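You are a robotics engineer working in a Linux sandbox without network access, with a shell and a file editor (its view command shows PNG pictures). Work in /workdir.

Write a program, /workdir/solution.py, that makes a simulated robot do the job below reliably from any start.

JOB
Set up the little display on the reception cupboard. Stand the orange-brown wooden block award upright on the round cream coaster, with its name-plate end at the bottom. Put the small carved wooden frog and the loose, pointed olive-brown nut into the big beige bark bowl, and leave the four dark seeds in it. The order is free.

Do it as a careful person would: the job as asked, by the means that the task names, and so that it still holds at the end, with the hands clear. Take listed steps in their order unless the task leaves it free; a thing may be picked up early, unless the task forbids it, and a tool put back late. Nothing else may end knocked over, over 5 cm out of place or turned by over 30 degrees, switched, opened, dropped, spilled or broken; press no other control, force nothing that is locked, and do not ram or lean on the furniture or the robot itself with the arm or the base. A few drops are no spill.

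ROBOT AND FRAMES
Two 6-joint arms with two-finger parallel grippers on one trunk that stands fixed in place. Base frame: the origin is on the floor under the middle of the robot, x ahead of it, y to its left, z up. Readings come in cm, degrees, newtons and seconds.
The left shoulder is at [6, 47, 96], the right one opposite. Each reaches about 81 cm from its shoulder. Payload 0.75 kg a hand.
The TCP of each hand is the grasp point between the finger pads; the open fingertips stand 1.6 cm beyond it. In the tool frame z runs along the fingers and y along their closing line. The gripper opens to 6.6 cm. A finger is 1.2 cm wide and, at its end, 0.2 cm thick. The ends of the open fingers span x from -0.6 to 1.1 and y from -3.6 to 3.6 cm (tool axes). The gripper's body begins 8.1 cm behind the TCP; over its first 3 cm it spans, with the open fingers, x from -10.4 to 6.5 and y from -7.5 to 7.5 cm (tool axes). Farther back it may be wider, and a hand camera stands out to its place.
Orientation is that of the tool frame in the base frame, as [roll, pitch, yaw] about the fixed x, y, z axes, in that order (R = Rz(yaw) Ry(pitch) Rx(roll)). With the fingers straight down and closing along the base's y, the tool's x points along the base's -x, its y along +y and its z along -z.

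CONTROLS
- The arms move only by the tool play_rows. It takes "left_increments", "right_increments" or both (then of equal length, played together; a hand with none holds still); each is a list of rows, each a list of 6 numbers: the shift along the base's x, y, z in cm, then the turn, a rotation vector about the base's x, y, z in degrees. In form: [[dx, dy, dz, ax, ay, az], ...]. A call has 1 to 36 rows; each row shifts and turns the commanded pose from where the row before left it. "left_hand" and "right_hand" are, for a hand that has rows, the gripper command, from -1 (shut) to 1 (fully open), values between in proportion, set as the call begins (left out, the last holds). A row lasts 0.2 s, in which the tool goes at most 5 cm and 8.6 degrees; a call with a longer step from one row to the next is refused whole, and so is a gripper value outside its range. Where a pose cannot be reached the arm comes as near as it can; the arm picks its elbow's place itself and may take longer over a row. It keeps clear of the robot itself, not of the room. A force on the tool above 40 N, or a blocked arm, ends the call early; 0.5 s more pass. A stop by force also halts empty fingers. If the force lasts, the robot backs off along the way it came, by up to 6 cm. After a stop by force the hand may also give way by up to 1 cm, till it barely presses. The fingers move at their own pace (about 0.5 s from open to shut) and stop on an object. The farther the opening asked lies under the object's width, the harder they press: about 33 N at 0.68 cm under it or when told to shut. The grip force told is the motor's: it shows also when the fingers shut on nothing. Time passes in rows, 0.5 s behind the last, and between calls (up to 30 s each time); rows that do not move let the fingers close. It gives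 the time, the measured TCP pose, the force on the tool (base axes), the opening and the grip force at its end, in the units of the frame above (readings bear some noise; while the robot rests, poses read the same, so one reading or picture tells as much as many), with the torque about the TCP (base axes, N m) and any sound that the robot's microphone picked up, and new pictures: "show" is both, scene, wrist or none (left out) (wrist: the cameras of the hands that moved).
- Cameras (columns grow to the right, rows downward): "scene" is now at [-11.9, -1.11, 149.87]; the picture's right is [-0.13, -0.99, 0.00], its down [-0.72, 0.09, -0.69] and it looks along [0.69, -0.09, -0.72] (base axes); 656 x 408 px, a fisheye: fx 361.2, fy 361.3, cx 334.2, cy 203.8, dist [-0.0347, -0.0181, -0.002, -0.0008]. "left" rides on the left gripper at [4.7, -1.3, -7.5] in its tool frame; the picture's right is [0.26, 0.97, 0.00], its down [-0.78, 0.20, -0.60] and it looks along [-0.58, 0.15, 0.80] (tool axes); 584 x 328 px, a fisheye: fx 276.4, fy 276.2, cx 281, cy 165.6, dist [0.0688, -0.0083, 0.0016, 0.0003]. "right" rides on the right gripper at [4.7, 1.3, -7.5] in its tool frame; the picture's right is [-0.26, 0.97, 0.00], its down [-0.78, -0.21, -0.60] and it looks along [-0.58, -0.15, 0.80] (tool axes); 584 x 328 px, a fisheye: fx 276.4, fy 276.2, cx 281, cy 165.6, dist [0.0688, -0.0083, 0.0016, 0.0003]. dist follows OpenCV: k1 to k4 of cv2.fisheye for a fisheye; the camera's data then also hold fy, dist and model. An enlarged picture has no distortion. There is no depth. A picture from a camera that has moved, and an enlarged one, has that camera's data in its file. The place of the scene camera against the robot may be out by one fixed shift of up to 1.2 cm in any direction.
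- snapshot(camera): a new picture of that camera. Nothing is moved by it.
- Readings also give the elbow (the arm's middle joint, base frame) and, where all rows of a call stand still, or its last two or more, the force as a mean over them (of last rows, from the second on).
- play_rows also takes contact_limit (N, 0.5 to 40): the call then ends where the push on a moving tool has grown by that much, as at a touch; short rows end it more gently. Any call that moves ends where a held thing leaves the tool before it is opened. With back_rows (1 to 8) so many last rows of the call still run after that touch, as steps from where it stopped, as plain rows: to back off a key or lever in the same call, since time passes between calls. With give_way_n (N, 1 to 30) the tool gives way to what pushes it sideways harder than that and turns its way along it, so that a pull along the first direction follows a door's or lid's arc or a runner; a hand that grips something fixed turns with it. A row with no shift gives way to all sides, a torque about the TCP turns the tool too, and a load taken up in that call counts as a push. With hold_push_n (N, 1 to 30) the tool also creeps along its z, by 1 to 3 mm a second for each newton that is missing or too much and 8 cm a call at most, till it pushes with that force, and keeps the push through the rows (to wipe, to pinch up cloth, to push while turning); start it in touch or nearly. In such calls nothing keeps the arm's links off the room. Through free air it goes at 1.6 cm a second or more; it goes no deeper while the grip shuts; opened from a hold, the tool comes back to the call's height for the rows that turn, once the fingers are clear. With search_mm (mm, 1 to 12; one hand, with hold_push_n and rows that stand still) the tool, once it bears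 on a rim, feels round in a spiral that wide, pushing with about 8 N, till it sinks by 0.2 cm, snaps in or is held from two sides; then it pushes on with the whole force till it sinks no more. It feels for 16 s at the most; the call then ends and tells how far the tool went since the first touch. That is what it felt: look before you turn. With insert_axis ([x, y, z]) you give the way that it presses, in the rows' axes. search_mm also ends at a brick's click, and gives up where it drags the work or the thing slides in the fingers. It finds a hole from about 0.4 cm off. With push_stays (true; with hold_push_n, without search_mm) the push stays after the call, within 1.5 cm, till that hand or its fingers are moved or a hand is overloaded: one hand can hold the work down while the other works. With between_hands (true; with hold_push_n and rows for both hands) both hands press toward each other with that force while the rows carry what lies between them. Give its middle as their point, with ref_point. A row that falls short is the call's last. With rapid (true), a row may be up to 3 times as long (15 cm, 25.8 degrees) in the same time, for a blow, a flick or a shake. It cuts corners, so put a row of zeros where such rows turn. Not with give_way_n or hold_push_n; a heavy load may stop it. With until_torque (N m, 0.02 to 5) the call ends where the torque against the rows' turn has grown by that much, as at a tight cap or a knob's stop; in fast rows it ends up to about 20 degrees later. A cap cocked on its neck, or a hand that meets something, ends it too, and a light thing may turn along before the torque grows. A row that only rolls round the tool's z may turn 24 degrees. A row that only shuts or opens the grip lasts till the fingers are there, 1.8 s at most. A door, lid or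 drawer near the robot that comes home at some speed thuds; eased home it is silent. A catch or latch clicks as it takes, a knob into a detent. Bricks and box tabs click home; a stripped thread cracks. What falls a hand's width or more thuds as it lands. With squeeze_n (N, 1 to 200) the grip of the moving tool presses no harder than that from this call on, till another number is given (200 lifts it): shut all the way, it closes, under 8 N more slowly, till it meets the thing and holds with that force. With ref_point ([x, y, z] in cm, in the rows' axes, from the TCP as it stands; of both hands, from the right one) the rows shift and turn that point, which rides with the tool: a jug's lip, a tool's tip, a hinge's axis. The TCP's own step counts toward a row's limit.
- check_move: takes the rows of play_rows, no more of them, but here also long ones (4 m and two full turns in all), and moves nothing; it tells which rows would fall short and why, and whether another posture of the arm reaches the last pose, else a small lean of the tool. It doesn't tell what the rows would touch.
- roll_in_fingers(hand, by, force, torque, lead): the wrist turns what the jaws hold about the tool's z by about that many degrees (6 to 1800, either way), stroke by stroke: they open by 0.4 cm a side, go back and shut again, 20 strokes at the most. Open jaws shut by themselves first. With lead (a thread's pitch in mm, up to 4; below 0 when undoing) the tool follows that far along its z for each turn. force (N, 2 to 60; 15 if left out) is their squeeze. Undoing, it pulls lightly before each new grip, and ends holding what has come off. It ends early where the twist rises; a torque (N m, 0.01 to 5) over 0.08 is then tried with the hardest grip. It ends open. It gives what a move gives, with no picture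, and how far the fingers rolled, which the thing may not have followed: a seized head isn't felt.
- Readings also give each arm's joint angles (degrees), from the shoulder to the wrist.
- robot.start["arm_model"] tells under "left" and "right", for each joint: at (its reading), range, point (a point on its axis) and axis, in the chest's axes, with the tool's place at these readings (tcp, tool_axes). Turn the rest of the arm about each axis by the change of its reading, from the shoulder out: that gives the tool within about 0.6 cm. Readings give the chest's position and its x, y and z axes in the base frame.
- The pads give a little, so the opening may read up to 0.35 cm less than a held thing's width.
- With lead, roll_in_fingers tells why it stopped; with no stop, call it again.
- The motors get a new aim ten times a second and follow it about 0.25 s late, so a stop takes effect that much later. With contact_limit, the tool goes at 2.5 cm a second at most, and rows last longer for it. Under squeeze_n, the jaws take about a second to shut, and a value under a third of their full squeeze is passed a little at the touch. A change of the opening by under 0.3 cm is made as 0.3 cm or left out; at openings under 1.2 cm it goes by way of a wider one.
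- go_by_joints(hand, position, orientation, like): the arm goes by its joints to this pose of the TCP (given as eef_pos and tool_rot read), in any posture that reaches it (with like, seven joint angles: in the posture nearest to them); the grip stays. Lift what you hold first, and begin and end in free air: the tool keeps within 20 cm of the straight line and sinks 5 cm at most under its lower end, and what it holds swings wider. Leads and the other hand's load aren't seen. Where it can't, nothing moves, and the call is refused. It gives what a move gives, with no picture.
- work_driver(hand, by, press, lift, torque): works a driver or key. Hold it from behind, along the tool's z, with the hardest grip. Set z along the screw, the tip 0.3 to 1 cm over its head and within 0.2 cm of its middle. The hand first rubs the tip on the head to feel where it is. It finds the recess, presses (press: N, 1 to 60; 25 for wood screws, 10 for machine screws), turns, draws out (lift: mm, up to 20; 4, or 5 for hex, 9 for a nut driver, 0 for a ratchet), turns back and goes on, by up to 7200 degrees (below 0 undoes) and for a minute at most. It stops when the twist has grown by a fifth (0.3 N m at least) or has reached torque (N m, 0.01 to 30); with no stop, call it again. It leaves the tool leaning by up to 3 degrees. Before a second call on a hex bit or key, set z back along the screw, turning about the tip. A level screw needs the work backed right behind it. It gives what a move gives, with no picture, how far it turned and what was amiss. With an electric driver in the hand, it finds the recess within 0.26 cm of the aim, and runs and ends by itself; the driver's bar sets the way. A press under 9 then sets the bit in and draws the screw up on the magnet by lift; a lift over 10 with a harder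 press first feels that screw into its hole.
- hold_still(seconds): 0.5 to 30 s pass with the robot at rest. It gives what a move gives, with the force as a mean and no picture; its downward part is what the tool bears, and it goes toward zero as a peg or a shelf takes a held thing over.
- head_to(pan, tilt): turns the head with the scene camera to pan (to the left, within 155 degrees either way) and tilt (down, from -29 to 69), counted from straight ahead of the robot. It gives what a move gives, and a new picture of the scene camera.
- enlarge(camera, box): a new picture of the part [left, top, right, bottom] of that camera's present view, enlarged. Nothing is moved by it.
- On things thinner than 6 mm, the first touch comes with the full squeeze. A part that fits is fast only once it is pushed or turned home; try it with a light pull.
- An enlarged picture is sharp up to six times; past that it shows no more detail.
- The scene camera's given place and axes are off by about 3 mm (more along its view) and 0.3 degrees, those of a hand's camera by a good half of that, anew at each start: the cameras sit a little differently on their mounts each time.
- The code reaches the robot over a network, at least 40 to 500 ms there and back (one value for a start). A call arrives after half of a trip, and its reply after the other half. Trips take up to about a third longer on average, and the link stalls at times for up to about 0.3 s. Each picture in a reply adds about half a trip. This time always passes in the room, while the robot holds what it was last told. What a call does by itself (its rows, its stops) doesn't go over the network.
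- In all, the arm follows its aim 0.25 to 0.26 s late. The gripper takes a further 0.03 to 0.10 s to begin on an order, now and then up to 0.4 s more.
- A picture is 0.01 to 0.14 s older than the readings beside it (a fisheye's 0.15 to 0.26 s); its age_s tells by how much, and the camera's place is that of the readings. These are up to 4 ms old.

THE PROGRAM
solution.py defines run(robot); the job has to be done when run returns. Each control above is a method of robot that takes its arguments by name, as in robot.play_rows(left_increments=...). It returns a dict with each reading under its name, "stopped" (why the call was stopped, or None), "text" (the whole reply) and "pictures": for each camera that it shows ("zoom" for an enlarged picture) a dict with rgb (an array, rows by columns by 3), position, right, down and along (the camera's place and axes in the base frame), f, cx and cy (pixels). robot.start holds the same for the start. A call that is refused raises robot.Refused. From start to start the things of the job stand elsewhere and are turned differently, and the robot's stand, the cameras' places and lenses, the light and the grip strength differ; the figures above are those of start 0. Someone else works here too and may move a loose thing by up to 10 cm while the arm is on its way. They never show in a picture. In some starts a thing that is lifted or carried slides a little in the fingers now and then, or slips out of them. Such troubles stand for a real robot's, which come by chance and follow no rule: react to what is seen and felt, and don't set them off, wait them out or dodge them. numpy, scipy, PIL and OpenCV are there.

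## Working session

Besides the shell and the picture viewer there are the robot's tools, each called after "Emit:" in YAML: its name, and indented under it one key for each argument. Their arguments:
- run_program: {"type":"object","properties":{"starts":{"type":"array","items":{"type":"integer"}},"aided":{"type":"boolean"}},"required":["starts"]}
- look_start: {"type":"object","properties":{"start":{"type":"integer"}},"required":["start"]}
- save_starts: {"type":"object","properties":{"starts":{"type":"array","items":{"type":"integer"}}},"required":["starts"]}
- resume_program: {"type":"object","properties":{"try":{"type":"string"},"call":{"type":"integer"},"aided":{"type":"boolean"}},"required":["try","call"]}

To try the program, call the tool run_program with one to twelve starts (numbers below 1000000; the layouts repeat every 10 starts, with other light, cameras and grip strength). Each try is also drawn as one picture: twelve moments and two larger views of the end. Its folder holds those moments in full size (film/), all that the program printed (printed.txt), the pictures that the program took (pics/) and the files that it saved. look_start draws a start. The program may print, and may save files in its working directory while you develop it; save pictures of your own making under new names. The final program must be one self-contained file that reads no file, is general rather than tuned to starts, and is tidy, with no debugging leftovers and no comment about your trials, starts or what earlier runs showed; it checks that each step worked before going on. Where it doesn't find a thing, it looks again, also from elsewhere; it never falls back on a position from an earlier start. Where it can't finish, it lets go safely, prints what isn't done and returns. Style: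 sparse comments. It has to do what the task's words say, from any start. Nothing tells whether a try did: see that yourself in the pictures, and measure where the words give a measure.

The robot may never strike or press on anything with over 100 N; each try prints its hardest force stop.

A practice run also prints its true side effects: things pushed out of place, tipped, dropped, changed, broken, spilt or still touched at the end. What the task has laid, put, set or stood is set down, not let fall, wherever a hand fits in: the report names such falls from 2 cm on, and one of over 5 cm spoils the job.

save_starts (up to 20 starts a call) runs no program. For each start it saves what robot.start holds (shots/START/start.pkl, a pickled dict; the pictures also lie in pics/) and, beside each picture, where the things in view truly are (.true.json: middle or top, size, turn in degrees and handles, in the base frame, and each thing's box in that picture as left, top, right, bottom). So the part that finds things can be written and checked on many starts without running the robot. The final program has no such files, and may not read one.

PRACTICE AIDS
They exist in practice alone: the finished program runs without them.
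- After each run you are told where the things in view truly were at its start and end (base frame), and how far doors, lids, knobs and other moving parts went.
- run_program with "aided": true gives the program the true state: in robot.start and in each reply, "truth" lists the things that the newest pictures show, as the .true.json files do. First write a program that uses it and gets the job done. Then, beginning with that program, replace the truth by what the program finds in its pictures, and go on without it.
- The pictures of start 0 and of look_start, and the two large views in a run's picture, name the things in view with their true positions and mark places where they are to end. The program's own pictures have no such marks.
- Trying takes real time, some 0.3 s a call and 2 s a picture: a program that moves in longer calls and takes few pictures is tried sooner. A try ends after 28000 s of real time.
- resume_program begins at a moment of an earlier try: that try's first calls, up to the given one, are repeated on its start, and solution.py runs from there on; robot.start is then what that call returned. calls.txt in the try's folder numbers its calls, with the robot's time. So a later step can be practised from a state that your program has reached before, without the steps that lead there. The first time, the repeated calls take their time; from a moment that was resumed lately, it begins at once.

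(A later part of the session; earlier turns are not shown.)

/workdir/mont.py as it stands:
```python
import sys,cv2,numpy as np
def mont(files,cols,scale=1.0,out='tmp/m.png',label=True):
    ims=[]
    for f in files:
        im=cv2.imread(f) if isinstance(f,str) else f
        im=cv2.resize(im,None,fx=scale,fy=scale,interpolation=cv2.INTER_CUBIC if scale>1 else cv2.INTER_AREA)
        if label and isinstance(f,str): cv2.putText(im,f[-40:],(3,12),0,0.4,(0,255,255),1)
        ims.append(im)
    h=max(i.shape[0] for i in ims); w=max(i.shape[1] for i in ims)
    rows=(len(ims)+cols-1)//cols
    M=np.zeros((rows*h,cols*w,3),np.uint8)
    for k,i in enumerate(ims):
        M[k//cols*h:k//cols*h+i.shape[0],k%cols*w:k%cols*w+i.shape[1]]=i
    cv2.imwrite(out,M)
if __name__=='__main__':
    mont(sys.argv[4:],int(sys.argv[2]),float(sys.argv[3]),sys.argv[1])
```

Emit:
run_program:
  starts: [0,2]
  aided: true

```text
start 0: the program ran to its end; ended at 7 s after 9 calls; force stops 0; side effects: none; picture: runs/003_start0/film.png
truly, at the start (base frame, cm): gum block award middle [49.7, 2.5, 76.2], turned -140.0 degrees; coaster middle [49.2, 26.3, 70.2], turned -100.0 degrees; wooden frog middle [43.9, -26.0, 72.5], turned 128.0 degrees; paperbark bowl middle [57.2, -13.8, 73.9], turned -135.0 degrees; bunya nut middle [57.2, 19.0, 71.2], turned -95.0 degrees; black bean seed middle [54.0, -10.6, 72.5], turned 75.0 degrees; black bean seed middle [54.0, -17.0, 72.5], turned -135.0 degrees; black bean seed middle [60.4, -10.6, 72.5], turned 5.0 degrees; black bean seed middle [60.4, -17.0, 72.5], turned -65.0 degrees
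truly, at the end (base frame, cm): gum block award middle [49.7, 2.5, 76.2], turned -140.0 degrees; coaster middle [49.2, 26.3, 70.2], turned -100.0 degrees; wooden frog middle [43.9, -26.0, 72.5], turned 128.0 degrees; paperbark bowl middle [57.2, -13.8, 73.9], turned -135.0 degrees; bunya nut middle [57.2, 19.0, 71.2], turned -95.0 degrees
656, 656, 3)}
3.40 times; it has an f, cx and cy of its own {'position': array([-1.245e+01,  1.000e-02,  1.490e+02]), 'right': array([ 0.0013, -1.    ,  0.    ]), 'down': array([-0.7886, -0.0011, -0.6149]), 'along': array([ 0.6149,  0.0008, -0.7886]), 'f': 1229.7, 'cx': 147.6, 'cy': 444.4, 'age_s': 0.26, 'rgb': (656, 656, 3)}
5.63 times; it has an f, cx and cy of its own {'position': array([-1.245e+01,  1.000e-02,  1.490e+02]), 'right': array([ 0.0013, -1.    ,  0.    ]), 'down': array([-0.7886, -0.0011, -0.6149]), 'along': array([ 0.6149,  0.0008, -0.7886]), 'f': 2033.7, 'cx': 713.1, 'cy': 475.5, 'age_s': 0.244, 'rgb': (656, 656, 3)}
1.97 times; it has an f, cx and cy of its own {'position': array([-1.245e+01,  1.000e-02,  1.490e+02]), 'right': array([ 0.0013, -1.    ,  0.    ]), 'down': array([-0.7886, -0.0011, -0.6149]), 'along': array([ 0.6149,  0.0008, -0.7886]), 'f': 712.4, 'cx': 338.5, 'cy': 336.7, 'age_s': 0.238, 'rgb': (656, 656, 3)}
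6.46 times; it has an f, cx and cy of its own {'position': array([-1.245e+01,  1.000e-02,  1.490e+02]), 'right': array([ 0.0013, -1.    ,  0.    ]), 'down': array([-0.7886, -0.0011, -0.6149]), 'along': array([ 0.6149,  0.0008, -0.7886]), 'f': 2334.3, 'cx': 355.4, 'cy': 353.4, 'age_s': 0.245, 'rgb': (656, 656, 3)}
{'stopped': None, 'text': 'left hand would fall short: row 1 (row 1: joint 2 at its end (1 is at the shoulder); short by 5.6 cm and 0.0 degrees; no clear posture reaches the last pose from here; it does with the tool turned by [0.0, -30.0, 0.0] degrees about the base axes)', 'left hand would fall short': 'row 1 (row 1: joint 2 at its end (1 is at the shoulder); short by 5.6 cm and 0.0 degrees; no clear posture reaches the last pose from here; it does with the tool turned by [0.0, -30.0, 0.0] degrees about the base axes)', 'truth': [{'name': 'gum block award', 'centre': [49.7, 2.5, 76.2], 'size': [7.5, 4.0, 12.5], 'yaw': -140.0, 'tilt': 0, 'foot_top_z': [70.0, 82.5]}, {'name': 'coaster', 'centre': [49.2, 26.3, 70.2], 'size': [8.0, 8.0, 0.5], 'yaw': -100.0, 'tilt': 0, 'foot_top_z': [70.0, 70.5]}, {'name': 'wooden frog', 'centre': [43.9, -26.0, 72.5], 'size': [7.7, 2.4, 5.0], 'yaw': 128.0, 'tilt': 0, 'foot_top_z': [70.0, 75.0]}, {'name': 'paperbark bowl', 'centre': [57.2, -13.8, 73.9], 'size': [26.4, 25.7, 7.8], 'yaw': -135.0, 'tilt': 0, 'foot_top_z': [70.0, 77.8]}, {'name': 'bunya nut', 'centre': [57.2, 19.0, 71.2], 'size': [2.8, 5.1, 2.4], 'yaw': -95.0, 'tilt': 0, 'foot_top_z': [70.0, 72.4]}], 'pictures': {}}

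start 2: the program ran to its end; ended at 5 s after 9 calls; force stops 0; side effects: none; picture: runs/003_start2/film.png
truly, at the start (base frame, cm): gum block award middle [42.9, 4.0, 76.2], turned 2.0 degrees; coaster middle [44.1, 26.7, 70.2], turned -21.0 degrees; wooden frog middle [44.4, -34.9, 72.5], turned -135.0 degrees; paperbark bowl middle [53.6, -17.3, 73.9], turned -135.0 degrees; bunya nut middle [55.7, 22.4, 71.2], turned 50.0 degrees; black bean seed middle [50.5, -14.1, 72.5], turned 75.0 degrees; black bean seed middle [50.4, -20.5, 72.5], turned -135.0 degrees; black bean seed middle [56.8, -14.2, 72.5], turned 5.0 degrees; black bean seed middle [56.8, -20.5, 72.5], turned -65.0 degrees
truly, at the end (base frame, cm): gum block award middle [42.9, 4.0, 76.2], turned 2.0 degrees; coaster middle [44.1, 26.7, 70.2], turned -21.0 degrees; wooden frog middle [44.4, -34.9, 72.5], turned -135.0 degrees; paperbark bowl middle [53.6, -17.3, 73.9], turned -135.0 degrees; bunya nut middle [55.7, 22.4, 71.2], turned 50.0 degrees
an f, cx and cy of its own {'position': array([-1.245e+01, -1.000e-02,  1.490e+02]), 'right': array([-0.0011, -1.    ,  0.    ]), 'down': array([-0.7879,  0.0009, -0.6158]), 'along': array([ 6.158e-01, -7.000e-04, -7.879e-01]), 'f': 1219.5, 'cx': 100.1, 'cy': 407.1, 'age_s': 0.247, 'rgb': (656, 656, 3)}
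5.54 times; it has an f, cx and cy of its own {'position': array([-1.245e+01, -1.000e-02,  1.490e+02]), 'right': array([-0.0011, -1.    ,  0.    ]), 'down': array([-0.7879,  0.0009, -0.6158]), 'along': array([ 6.158e-01, -7.000e-04, -7.879e-01]), 'f': 2000.4, 'cx': 784.5, 'cy': 447.6, 'age_s': 0.216, 'rgb': (656, 656, 3)}
1.97 times; it has an f, cx and cy of its own {'position': array([-1.245e+01, -1.000e-02,  1.490e+02]), 'right': array([-0.0011, -1.    ,  0.    ]), 'down': array([-0.7879,  0.0009, -0.6158]), 'along': array([ 6.158e-01, -7.000e-04, -7.879e-01]), 'f': 712.4, 'cx': 338.5, 'cy': 336.7, 'age_s': 0.219, 'rgb': (656, 656, 3)}
6.46 times; it has an f, cx and cy of its own {'position': array([-1.245e+01, -1.000e-02,  1.490e+02]), 'right': array([-0.0011, -1.    ,  0.    ]), 'down': array([-0.7879,  0.0009, -0.6158]), 'along': array([ 6.158e-01, -7.000e-04, -7.879e-01]), 'f': 2334.3, 'cx': 355.4, 'cy': 353.4, 'age_s': 0.245, 'rgb': (656, 656, 3)}
{'stopped': None, 'text': 'left hand would fall short: row 1 (row 1: joint 2 at its end (1 is at the shoulder); short by 5.6 cm and 0.0 degrees; no clear posture reaches the last pose from here; it does with the tool turned by [0.0, -30.0, 0.0] degrees about the base axes)', 'left hand would fall short': 'row 1 (row 1: joint 2 at its end (1 is at the shoulder); short by 5.6 cm and 0.0 degrees; no clear posture reaches the last pose from here; it does with the tool turned by [0.0, -30.0, 0.0] degrees about the base axes)', 'truth': [{'name': 'gum block award', 'centre': [42.9, 4.0, 76.2], 'size': [7.5, 4.0, 12.5], 'yaw': 2.0, 'tilt': 0, 'foot_top_z': [70.0, 82.5]}, {'name': 'coaster', 'centre': [44.1, 26.7, 70.2], 'size': [8.0, 8.0, 0.5], 'yaw': -21.0, 'tilt': 0, 'foot_top_z': [70.0, 70.5]}, {'name': 'wooden frog', 'centre':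 [44.4, -34.9, 72.5], 'size': [7.7, 2.4, 5.0], 'yaw': -135.0, 'tilt': 0, 'foot_top_z': [70.0, 75.0]}, {'name': 'paperbark bowl', 'centre': [53.6, -17.3, 73.9], 'size': [26.4, 25.7, 7.8], 'yaw': -135.0, 'tilt': 0, 'foot_top_z': [70.0, 77.8]}, {'name': 'bunya nut', 'centre': [55.7, 22.4, 71.2], 'size': [2.8, 5.1, 2.4], 'yaw': 50.0, 'tilt': 0, 'foot_top_z': [70.0, 72.4]}], 'pictures': {}}
```

```bash
cd /workdir; ls -R runs/003_start0; cat runs/003_start0/calls.txt; cut -c1-400 runs/003_start0/printed.txt | head -50; python3 mont.py tmp/a.png 3 1 runs/003_start0/pics/*zoom*.png
```

```text
runs/003_start0:
calls.txt
film
film.png
pics
printed.txt
solution.py

runs/003_start0/film:
00_0s.png
01_0s.png
02_0s.png
03_4s.png
04_4s.png
05_4s.png
06_4s.png
07_4s.png
08_4s.png
09_7s.png
10_7s.png
11_7s.png

runs/003_start0/pics:
000_left.json
000_left.png
000_right.json
000_right.png
000_scene.json
000_scene.png
002_scene.json
002_scene.png
003_zoom.json
003_zoom.png
004_zoom.json
004_zoom.png
005_zoom.json
005_zoom.png
006_zoom.json
006_zoom.png
007_zoom.json
007_zoom.png
008_zoom.json
008_zoom.png
1 3.0 s play_rows
2 4.3 s head_to
3 4.7 s enlarge
4 5.0 s enlarge
5 5.4 s enlarge
6 5.7 s enlarge
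7 6.1 s enlarge
8 6.4 s enlarge
9 6.8 s check_move
dict_keys(['stopped', 'text', 'clock', 'left_eef_pos', 'left_tool_rot', 'left_contact_force', 'left_wrist_torque', 'left_gripper_width', 'left_finger_force', 'left_joint angles', 'left_elbow', 'right_eef_pos', 'right_tool_rot', 'right_contact_force', 'right_wrist_torque', 'right_gripper_width', 'right_finger_force', 'right_joint angles', 'right_elbow', 'chest position', 'chest axes', 'head pan, ti
clock: 3.0
left_eef_pos: [30.16, 44.92, 110.23]
left_tool_rot: [-179.9, -0.8, 180.0]
left_contact_force: [8.6, -1.7, 1.1]
left_wrist_torque: [-0.02, -0.5, 0.05]
left_gripper_width: 6.6
left_finger_force: 0.0
left_joint angles: [4.7, -21.0, 0.0, 103.2, 0.2, 98.7, 4.8]
left_elbow: [0.81, 47.4, 126.1]
right_eef_pos: [30.09, -49.8, 109.88]
right_tool_rot: [179.6, -1.5, -179.9]
right_contact_force: [0.6, 0.5, -7.8]
right_wrist_torque: [-0.16, -0.45, -0.08]
right_gripper_width: 6.6
right_finger_force: 0.0
right_joint angles: [-6.8, -20.6, 0.0, 103.6, 0.2, 98.6, -6.9]
right_elbow: [0.98, -46.39, 126.19]
left joints allow a turn about the tool's z of: [180.0, -170.0]
right joints allow a turn about the tool's z of: [180.0, -160.0]
chest position: [-0.02, 0.01, 96.0]
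chest axes: [[1.0, 0.0, 0.0], [0.0, 1.0, 0.0], [0.0, 0.0, 1.0]]
head pan, tilt: [-7.2, 46.2]
dict_keys(['stopped', 'text', 'clock', 'left_eef_pos', 'left_tool_rot', 'left_contact_force', 'left_wrist_torque', 'left_gripper_width', 'left_finger_force', 'left_joint angles', 'left_elbow', 'right_eef_pos', 'right_tool_rot', 'right_contact_force', 'right_wrist_torque', 'right_gripper_width', 'right_finger_force', 'right_joint angles', 'right_elbow', "left joints allow a turn about the tool's z 
clock: 4.3
left_eef_pos: [30.14, 45.06, 110.25]
left_tool_rot: [-179.9, -0.9, -179.9]
left_contact_force: [9.0, -0.9, 2.6]
left_wrist_torque: [0.01, -0.29, 0.04]
left_gripper_width: 6.6
left_finger_force: 0.0
left_joint angles: [4.5, -21.0, 0.0, 103.2, 0.2, 98.7, 4.6]
left_elbow: [0.81, 47.4, 126.1]
right_eef_pos: [30.08, -49.95, 109.91]
right_tool_rot: [179.6, -1.5, 179.9]
right_contact_force: [1.4, 0.4, -7.9]
right_wrist_torque: [-0.14, -0.43, -0.03]
right_gripper_width: 6.6
right_finger_force: 0.1
right_joint angles: [-7.2, -20.6, 0.0, 103.6, 0.2, 98.6, -7.1]
right_elbow: [1.11, -46.4, 126.19]
chest position: [-0.02, 0.01, 96.0]
chest axes: [[1.0, 0.0, 0.0], [0.0, 1.0, 0.0], [0.0, 0.0, 1.0]]
head pan, tilt: [0.1, 52.1]
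[{'name': 'gum block award', 'centre': [49.7, 2.5, 76.2], 'size': [7.5, 4.0, 12.5], 'yaw': -140.0, 'tilt': 0, 'foot_top_z': [70.0, 82.5]}, {'name': 'coaster', 'centre': [49.2, 26.3, 70.2], 'size': [8.0, 8.0, 0.5], 'yaw': -100.0, 'tilt': 0, 'foot_top_z': [70.0, 70.5]}, {'name': 'wooden frog', 'centre': [43.9, -26.0, 72.5], 'size': [7.7, 2.4, 5.0], 'yaw': 128.0, 'tilt': 0, 'foot_top_z': [70.0, 75.0]
5.86 times; it has an f, cx and cy of its own {'position': array([-1.245e+01,  1.000e-02,  1.490e+02]), 'right': array([ 0.0013, -1.    ,  0.    ]), 'down': array([-0.7886, -0.0011, -0.6149]), 'along': array([ 0.6149,  0.0008, -0.7886]), 'f': 2115.7, 'cx': 383.6, 'cy': 428.5, 'age_s': 0.259, 'rgb': (656, 656, 3)}
5.41 times; it has an f, cx and cy of its own {'position': array([-1.245e+01,  1.000e-02,  1.490e+02]), 'right': array([ 0.0013, -1.    ,  0.    ]), 'down': array([-0.7886, -0.0011, -0.6149]), 'along': array([ 0.6149,  0.0008, -0.7886]), 'f': 1952.6, 'cx': -221.8, 'cy': 274.2, 'age_s': 0.243, 'rgb': (656, 656, 3)}
3.40 times; it has an f, cx and cy of its own {'position': array([-1.245e+01,  1.000e-02,  1.490e+02]), 'right': array([ 0.0013, -1.    ,  0.    ]), 'down': array([-0.7886, -0.0011, -0.6149]), 'along': array([ 0.6149,  0.0008, -0.7886]), 'f': 1229.7, 'cx': 147.6, 'cy': 444.4, 'age_s': 0.26, 'rgb': (656, 656, 3)}
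5.63 times; it has an f, cx and cy of its own {'position': array([-1.245e+01,  1.000e-02,  1.490e+02]), 'right': array([ 0.0013, -1.    ,  0.    ]), 'down': array([-0.7886, -0.0011, -0.6149]), 'along': array([ 0.6149,  0.0008, -0.7886]), 'f': 2033.7, 'cx': 713.1, 'cy': 475.5, 'age_s': 0.244, 'rgb': (656, 656, 3)}
1.97 times; it has an f, cx and cy of its own {'position': array([-1.245e+01,  1.000e-02,  1.490e+02]), 'right': array([ 0.0013, -1.    ,  0.    ]), 'down': array([-0.7886, -0.0011, -0.6149]), 'along': array([ 0.6149,  0.0008, -0.7886]), 'f': 712.4, 'cx': 338.5, 'cy': 336.7, 'age_s': 0.238, 'rgb': (656, 656, 3)}
```

View /workdir/tmp/a.png

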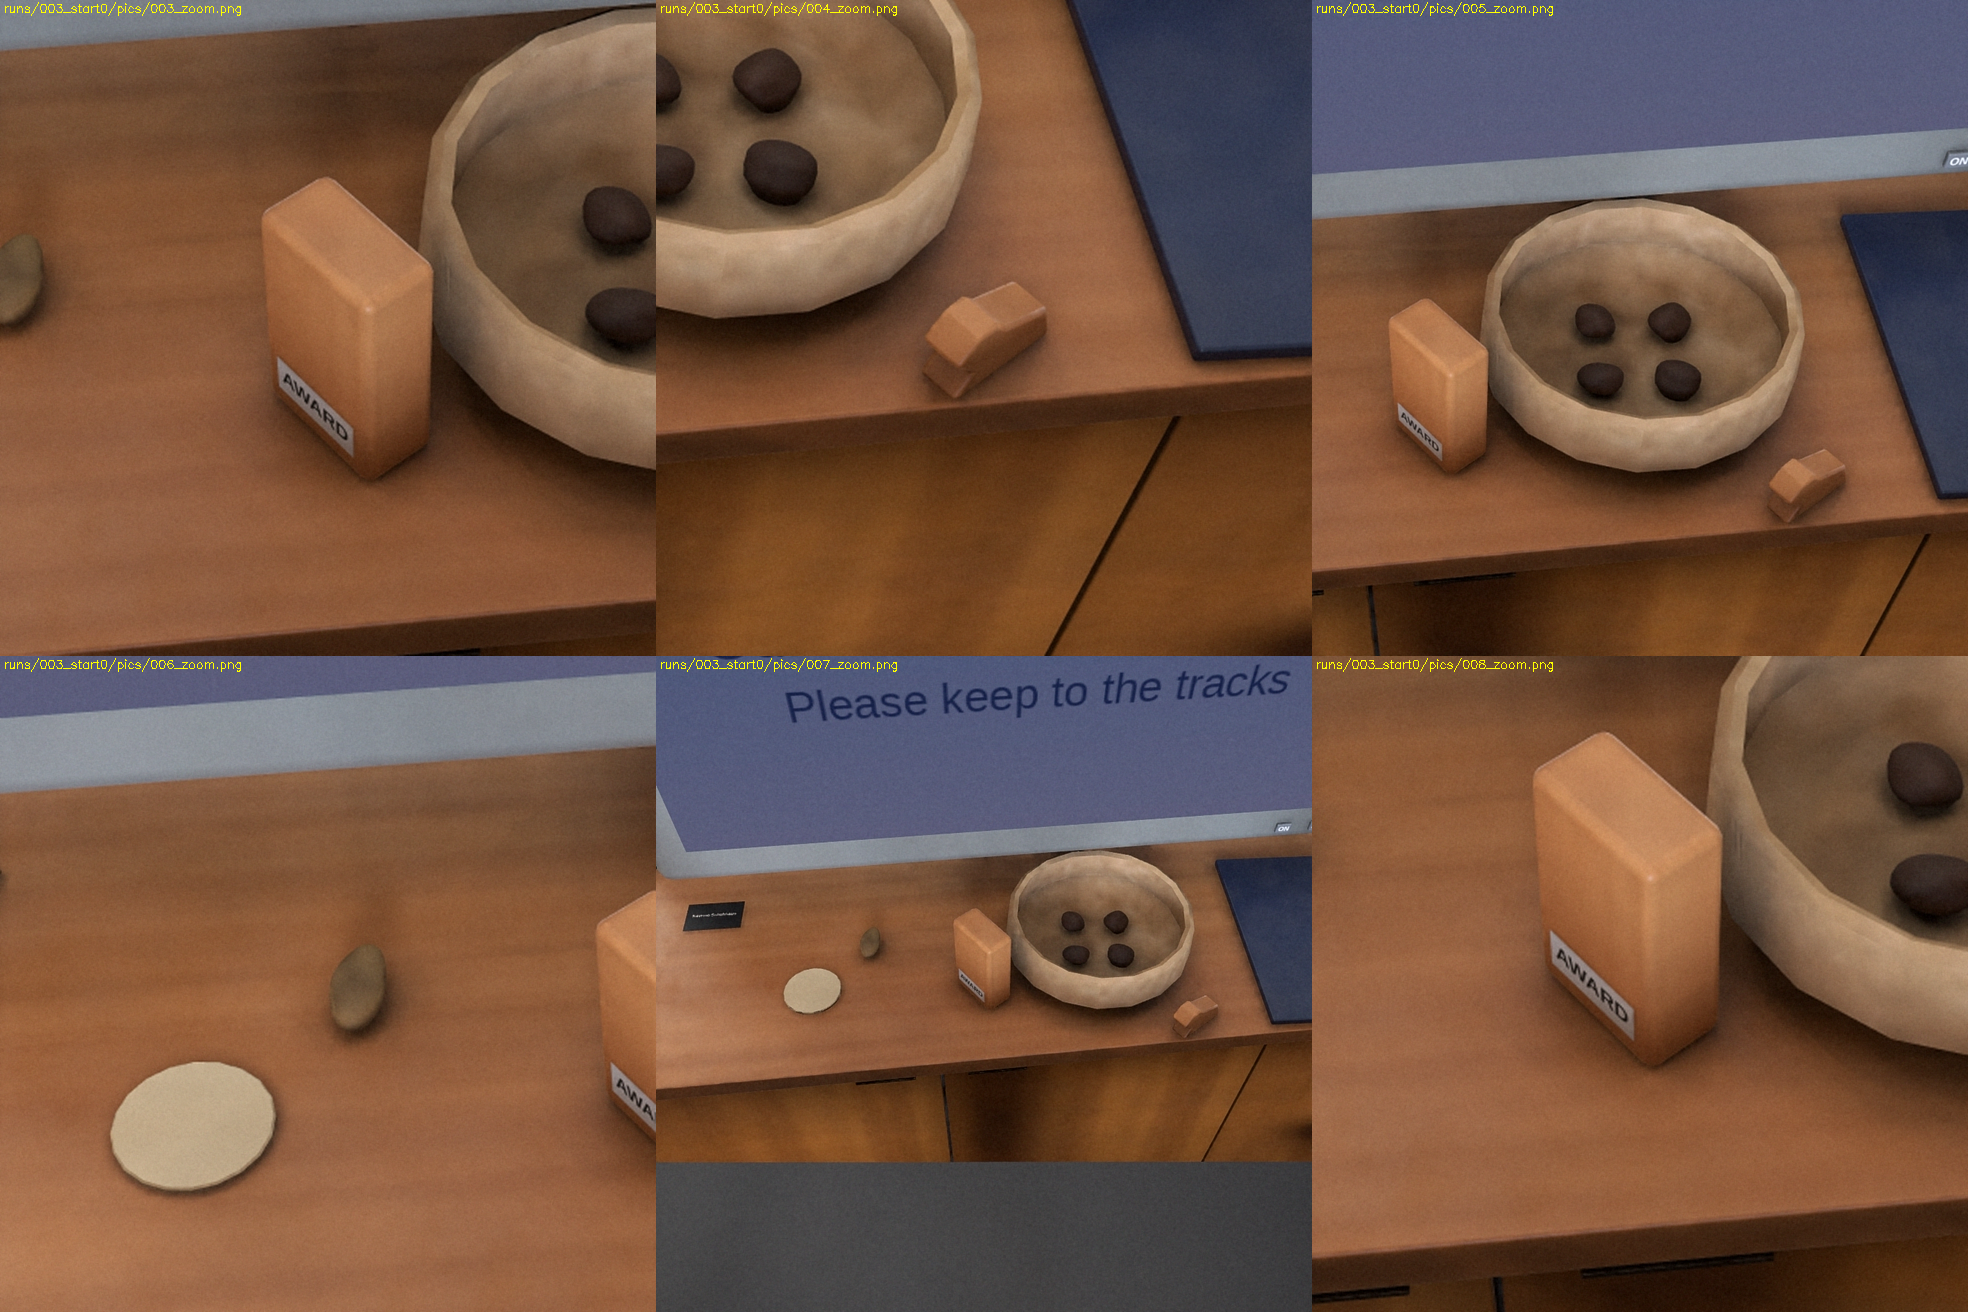

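View /workdir/runs/003_start0/film.png

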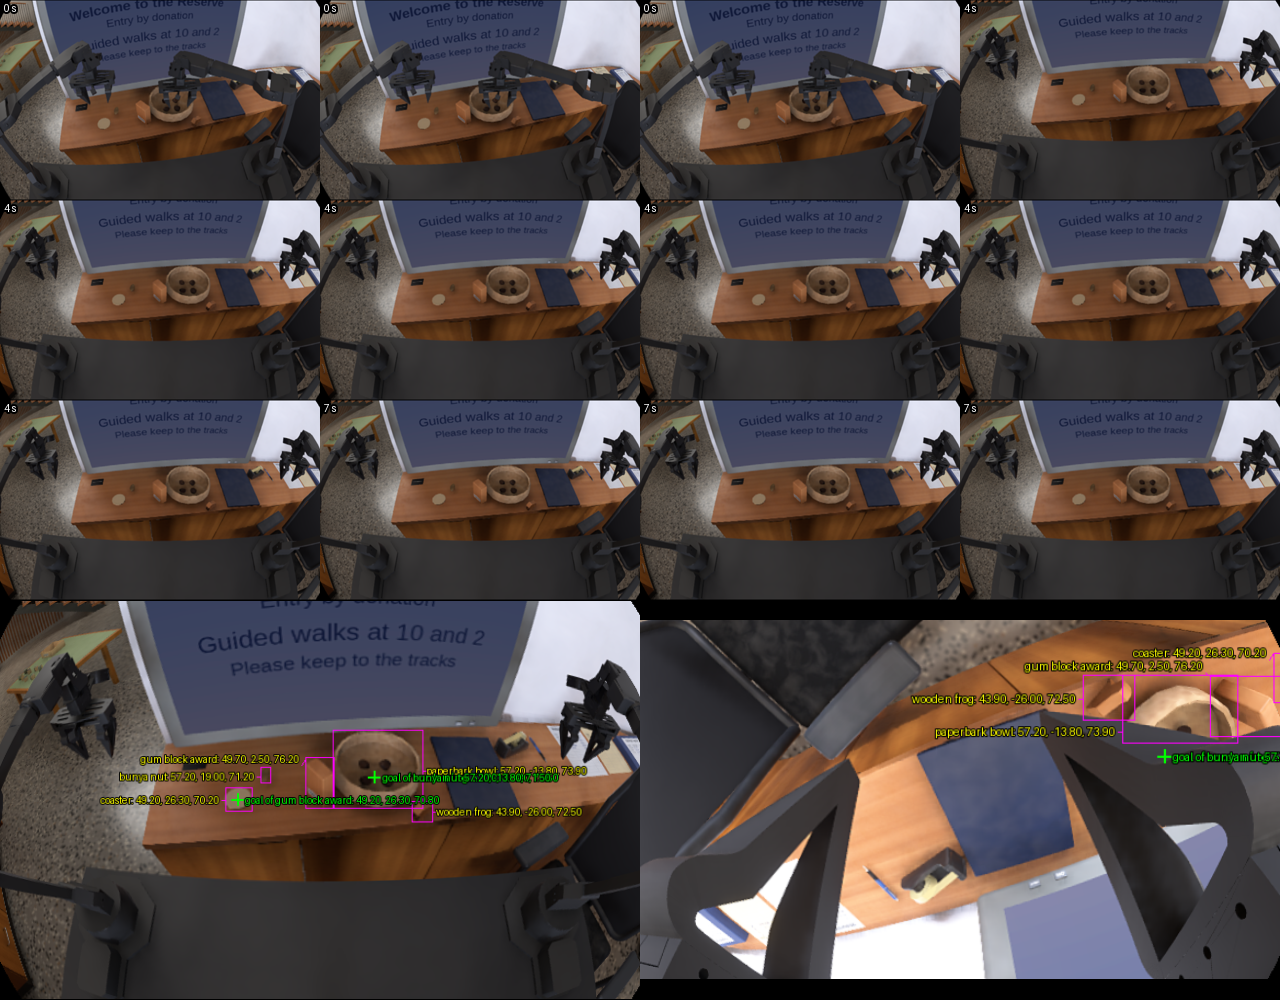

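```bash
cd /workdir; cat > base.py <<'E'
import numpy as np, pickle, cv2
from scipy.spatial.transform import Rotation as Rot
def proj(c,P):
    d=np.asarray(P,float)-c['position']
    x,y,z=d@np.array(c['right']),d@np.array(c['down']),d@np.array(c['along'])
    if 'dist' not in c:
        return np.stack([c['cx']+c['f']*x/z,c['cy']+c['f']*y/z],-1)
    r=np.hypot(x,y)+1e-9; th=np.arctan2(r,z); k=c['dist']
    td=th*(1+k[0]*th**2+k[1]*th**4+k[2]*th**6+k[3]*th**8)
    return np.stack([c['cx']+c['f']*td*x/r,c['cy']+c['fy']*td*y/r],-1)
def pose(r,h):
    return np.array(r[h+'_eef_pos']),Rot.from_euler('xyz',r[h+'_tool_rot'],degrees=True).as_matrix()
DOWN=np.diag([-1.,1,-1])
def rv(v): return Rot.from_rotvec(v,degrees=True).as_matrix()
class B:
    def __init__(s,robot): s.robot=robot; s.r=robot.start; s.log=[]
    def call(s,name,tag='',**k):
        r=getattr(s.robot,name)(**k)
        if 'left_eef_pos' in r: s.r=r
        s.log.append(dict(name=name,tag=tag,args=k,r=r,state={a:b for a,b in s.r.items() if a not in('pictures','text')}))
        return r
    def rows(s,h,p,R,step=2.5):
        p0,R0=pose(s.r,h); d=np.array(p)-p0; w=Rot.from_matrix(R@R0.T).as_rotvec(degrees=True)
        n=int(max(np.linalg.norm(d)/step,np.linalg.norm(w)/7,1))+1
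        return [list(np.r_[d,w]/n)]*n
    def go(s,h,p,R,step=2.5,**k):
        r=s.call('play_rows',**{h+'_increments':s.rows(h,p,R,step)+[[0]*6]*2},**k)
        p1,R1=pose(r,h)
        print(h,'to',np.round(p,1),'err',np.round(p1-p,2),np.round(Rot.from_matrix(R1@R.T).as_rotvec(degrees=True),1),'F',r[h+'_contact_force'],r[h+'_joint angles'],r['stopped'])
        return r
    def zoom(s,P,w,cam,tag=''):
        u,v=proj(cam,P)
        return s.call('enlarge',tag,camera='scene',box=[int(u-w),int(v-w),int(u+w),int(v+w)])
    def save(s):
        pickle.dump(dict(start=s.robot.start,log=s.log),open('log.pkl','wb'))
E
cat > body.py <<'E'
def run(robot):
    b=B(robot)
    b.go('right',[30,-50,110],DOWN)
    c=b.call('head_to',pan=0,tilt=45)['pictures']['scene']
    P=[40,5,105]
    for R in [DOWN, rv([0,0,90])@DOWN, rv([0,-45,0])@rv([0,0,90])@DOWN, rv([0,-45,0])@DOWN, rv([0,-45,0])@rv([0,0,-90])@DOWN]:
        b.go('left',P,R); b.go('left',P,R)
        p,Q=pose(b.r,'left')
        b.zoom(p-8*Q[:,2],90,c,'grip')
    b.go('left',P,DOWN)
    for i in range(3):
        r=b.call('play_rows',left_increments=[[0]*6]*3); print(r['left_eef_pos'],r['left_tool_rot'])
    for ax in range(3):
      for sg in (1,-1):
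        for i in range(5):
            d=[0]*6; d[ax]=0.2*sg
            r=b.call('play_rows',left_increments=[d]); print(ax,sg,r['left_eef_pos'],r['left_tool_rot'],r['left_contact_force'])
    b.save()
E
cat base.py body.py > solution.py
```

```text
(no output)
```

Emit:
run_program:
  starts: [0]
  aided: true

```text
start 0: the program ran to its end; ended at 64 s after 51 calls; force stops 0; side effects: none; picture: runs/004_start0/film.png
truly, at the start (base frame, cm): gum block award middle [49.7, 2.5, 76.2], turned -140.0 degrees; coaster middle [49.2, 26.3, 70.2], turned -100.0 degrees; wooden frog middle [43.9, -26.0, 72.5], turned 128.0 degrees; paperbark bowl middle [57.2, -13.8, 73.9], turned -135.0 degrees; bunya nut middle [57.2, 19.0, 71.2], turned -95.0 degrees; black bean seed middle [54.0, -10.6, 72.5], turned 75.0 degrees; black bean seed middle [54.0, -17.0, 72.5], turned -135.0 degrees; black bean seed middle [60.4, -10.6, 72.5], turned 5.0 degrees; black bean seed middle [60.4, -17.0, 72.5], turned -65.0 degrees
truly, at the end (base frame, cm): gum block award middle [49.7, 2.5, 76.2], turned -140.0 degrees; coaster middle [49.2, 26.3, 70.2], turned -100.0 degrees; wooden frog middle [43.9, -26.0, 72.5], turned 128.0 degrees; paperbark bowl middle [57.2, -13.8, 73.9], turned -135.0 degrees; bunya nut middle [57.2, 19.0, 71.2], turned -95.0 degrees; black bean seed middle [54.0, -10.6, 72.5], turned 75.0 degrees; black bean seed middle [60.4, -10.6, 72.5], turned 5.0 degrees; black bean seed middle [54.0, -17.0, 72.5], turned -135.0 degrees; black bean seed middle [60.4, -17.0, 72.5], turned -65.0 degrees
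.7, 69.3, 74.1] None
left to [ 40   5 105] err [-0.19  0.06 -0.15] [ 0.1  2.7 -0.1] F [-3.7, 8.5, -7.8] [64.1, 21.9, 0.0, 71.9, -40.2, 70.1, -17.3] None
left to [ 40   5 105] err [ 0.25 -0.03  0.16] [ 0.   0.1 -0. ] F [7.0, -14.3, 4.8] [64.4, 21.9, 0.0, 72.5, -43.0, 69.0, -15.6] None
left to [ 40   5 105] err [-0.22 -0.02  1.21] [ 15.  -14.8 -32.1] F [-5.7, 9.5, -1.9] [58.7, 48.5, 0.0, 14.8, -22.8, 114.2, 16.4] None
[39.78, 4.97, 106.21] [161.6, 9.7, 146.0]
[39.78, 4.97, 106.21] [161.6, 9.7, 146.0]
[39.78, 4.97, 106.21] [161.6, 9.7, 146.0]
0 1 [39.9, 5.05, 106.18] [161.6, 9.7, 146.2] [-6.3, 8.7, -2.2]
0 1 [40.03, 5.1, 106.11] [161.6, 9.6, 146.3] [-4.0, 4.5, 0.7]
0 1 [40.03, 5.09, 106.11] [161.6, 9.6, 146.3] [-4.3, 5.2, 0.4]
0 1 [40.17, 5.18, 105.92] [161.5, 9.5, 146.4] [-6.8, 7.4, 0.7]
0 1 [40.32, 5.29, 105.9] [161.6, 9.4, 146.5] [-4.5, 5.8, 0.8]
0 -1 [40.35, 5.28, 105.82] [161.7, 9.3, 146.5] [-4.6, 8.9, -1.2]
0 -1 [40.24, 5.05, 104.7] [161.2, 8.3, 146.5] [7.5, -11.4, 2.7]
0 -1 [40.12, 5.01, 103.99] [160.9, 7.6, 146.4] [14.8, -23.4, 6.0]
0 -1 [39.96, 5.0, 103.99] [160.8, 7.5, 146.4] [16.8, -25.1, 8.3]
0 -1 [39.77, 5.04, 103.99] [160.8, 7.5, 146.4] [17.7, -27.1, 8.8]
1 1 [39.69, 5.13, 104.06] [160.9, 7.6, 146.3] [16.2, -28.8, 10.1]
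1 1 [39.58, 5.33, 104.04] [160.9, 7.6, 146.2] [17.3, -30.0, 9.8]
1 1 [39.53, 5.43, 104.0] [160.8, 7.6, 146.2] [17.5, -31.1, 10.9]
1 1 [39.59, 5.61, 104.11] [160.8, 7.6, 146.2] [18.8, -29.6, 10.9]
1 1 [39.49, 5.77, 104.2] [160.9, 7.6, 146.1] [17.8, -30.2, 11.8]
1 -1 [39.54, 5.77, 104.35] [161.0, 7.9, 146.2] [-3.5, 6.1, -9.6]
1 -1 [39.54, 5.72, 105.37] [161.6, 9.0, 146.5] [-10.4, 19.2, -10.6]
1 -1 [39.46, 5.69, 106.04] [162.0, 9.6, 146.6] [-14.8, 26.2, -11.6]
1 -1 [39.52, 5.49, 106.08] [162.0, 9.5, 146.7] [-14.0, 24.7, -12.3]
1 -1 [39.53, 5.36, 106.07] [162.0, 9.6, 146.7] [-13.5, 24.2, -11.6]
2 1 [39.61, 5.24, 106.21] [162.0, 9.6, 146.6] [-12.2, 21.5, -10.6]
2 1 [39.55, 5.27, 106.4] [162.0, 9.5, 146.6] [-11.6, 19.3, -8.9]
2 1 [39.57, 5.22, 106.58] [162.0, 9.6, 146.5] [-7.9, 12.4, -4.3]
2 1 [39.56, 5.28, 106.79] [162.0, 9.6, 146.5] [-6.2, 11.4, -2.7]
2 1 [39.48, 5.3, 106.89] [161.9, 9.6, 146.6] [-3.9, 6.9, -0.6]
2 -1 [39.47, 5.29, 106.9] [161.9, 9.6, 146.6] [-3.1, 6.8, 0.1]
2 -1 [39.62, 5.11, 105.45] [161.2, 8.3, 146.4] [7.9, -12.8, 3.8]
2 -1 [39.69, 5.02, 104.44] [160.8, 7.5, 146.4] [13.2, -23.7, 6.3]
2 -1 [39.65, 5.08, 104.27] [160.8, 7.5, 146.3] [15.7, -26.7, 8.6]
2 -1 [39.67, 5.04, 104.07] [160.8, 7.6, 146.4] [15.8, -27.9, 8.5]
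```

```bash
cd /workdir; head -12 runs/004_start0/printed.txt; python3 -c "
import pickle
L=pickle.load(open('runs/004_start0/log.pkl','rb'))['log']
print(L[17]['r']['text'][-600:])
"; python3 mont.py tmp/a.png 3 1 runs/004_start0/pics/*zoom*.png
```

```text
right to [ 30 -50 110] err [ 0.28  0.2  -0.09] [ 1.1  1.2 -0.3] F [2.9, 1.4, -7.9] [-7.3, -20.4, 0.0, 103.4, 0.9, 98.4, -7.0] None
left to [ 40   5 105] err [-0.47  0.7   0.  ] [-0.1 -0.2 -0. ] F [-6.4, 10.2, -2.6] [50.9, 48.1, 0.0, 15.3, -0.1, 116.4, 50.9] None
left to [ 40   5 105] err [-0.46  0.67  0.04] [-0.2 -0.3 -0. ] F [-7.2, 10.5, -2.3] [51.0, 48.2, 0.0, 15.2, -0.1, 116.4, 50.9] None
left to [ 40   5 105] err [-0.4   0.55 -0.6 ] [  0.4   0.2 -69.4] F [-6.0, 9.2, -5.3] [51.0, 48.3, 0.0, 16.3, -0.3, 115.7, 71.5] None
left to [ 40   5 105] err [-0.33  0.49 -1.15] [  0.8   0.5 -55.4] F [8.6, -9.6, 4.4] [51.1, 48.4, 0.0, 17.4, -0.5, 115.1, 85.5] None
left to [ 40   5 105] err [-0.16  0.    0.  ] [ 1.7 -0.8 -0. ] F [6.5, -12.3, 1.7] [65.3, 22.1, 0.0, 73.0, -44.6, 69.9, 164.8] None
left to [ 40   5 105] err [-0.15  0.01 -0.51] [0.9 0.1 0.1] F [5.4, -14.3, 0.4] [64.9, 22.1, 0.0, 73.6, -43.6, 69.1, 165.2] None
left to [ 40   5 105] err [-0.07  0.11  0.22] [-0.4  2.7  0.6] F [-2.5, 5.5, -7.6] [64.0, 21.9, 0.0, 71.2, -39.9, 70.5, 72.8] None
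left to [ 40   5 105] err [0.26 0.   0.26] [0.1 0.2 0.1] F [6.9, -15.0, 5.3] [64.3, 21.9, 0.0, 72.3, -42.7, 69.3, 74.1] None
left to [ 40   5 105] err [-0.19  0.06 -0.15] [ 0.1  2.7 -0.1] F [-3.7, 8.5, -7.8] [64.1, 21.9, 0.0, 71.9, -40.2, 70.1, -17.3] None
left to [ 40   5 105] err [ 0.25 -0.03  0.16] [ 0.   0.1 -0. ] F [7.0, -14.3, 4.8] [64.4, 21.9, 0.0, 72.5, -43.0, 69.0, -15.6] None
left to [ 40   5 105] err [-0.22 -0.02  1.21] [ 15.  -14.8 -32.1] F [-5.7, 9.5, -1.9] [58.7, 48.5, 0.0, 14.8, -22.8, 114.2, 16.4] None
pproached as far as the arm can: row 10 (row 10: the arm is stretched; short by 0.1 cm and 5.0 degrees)
right_eef_pos: [30.28, -49.81, 109.93]
right_tool_rot: [178.9, -1.1, 179.7]
right_contact_force: [2.9, -0.1, -6.8]
right_wrist_torque: [-0.18, -0.46, -0.08]
right_gripper_width: 6.6
right_finger_force: 0.1
right_joint angles: [-7.4, -20.4, 0.0, 103.3, 1.0, 98.4, -7.0]
right_elbow: [1.18, -46.39, 126.19]
left joints allow a turn about the tool's z of: [190.0, -160.0]
chest position: [-0.02, 0.01, 96.0]
chest axes: [[1.0, 0.0, 0.0], [0.0, 1.0, 0.0], [0.0, 0.0, 1.0]]
head pan, tilt: [0.1, 45.0]
```

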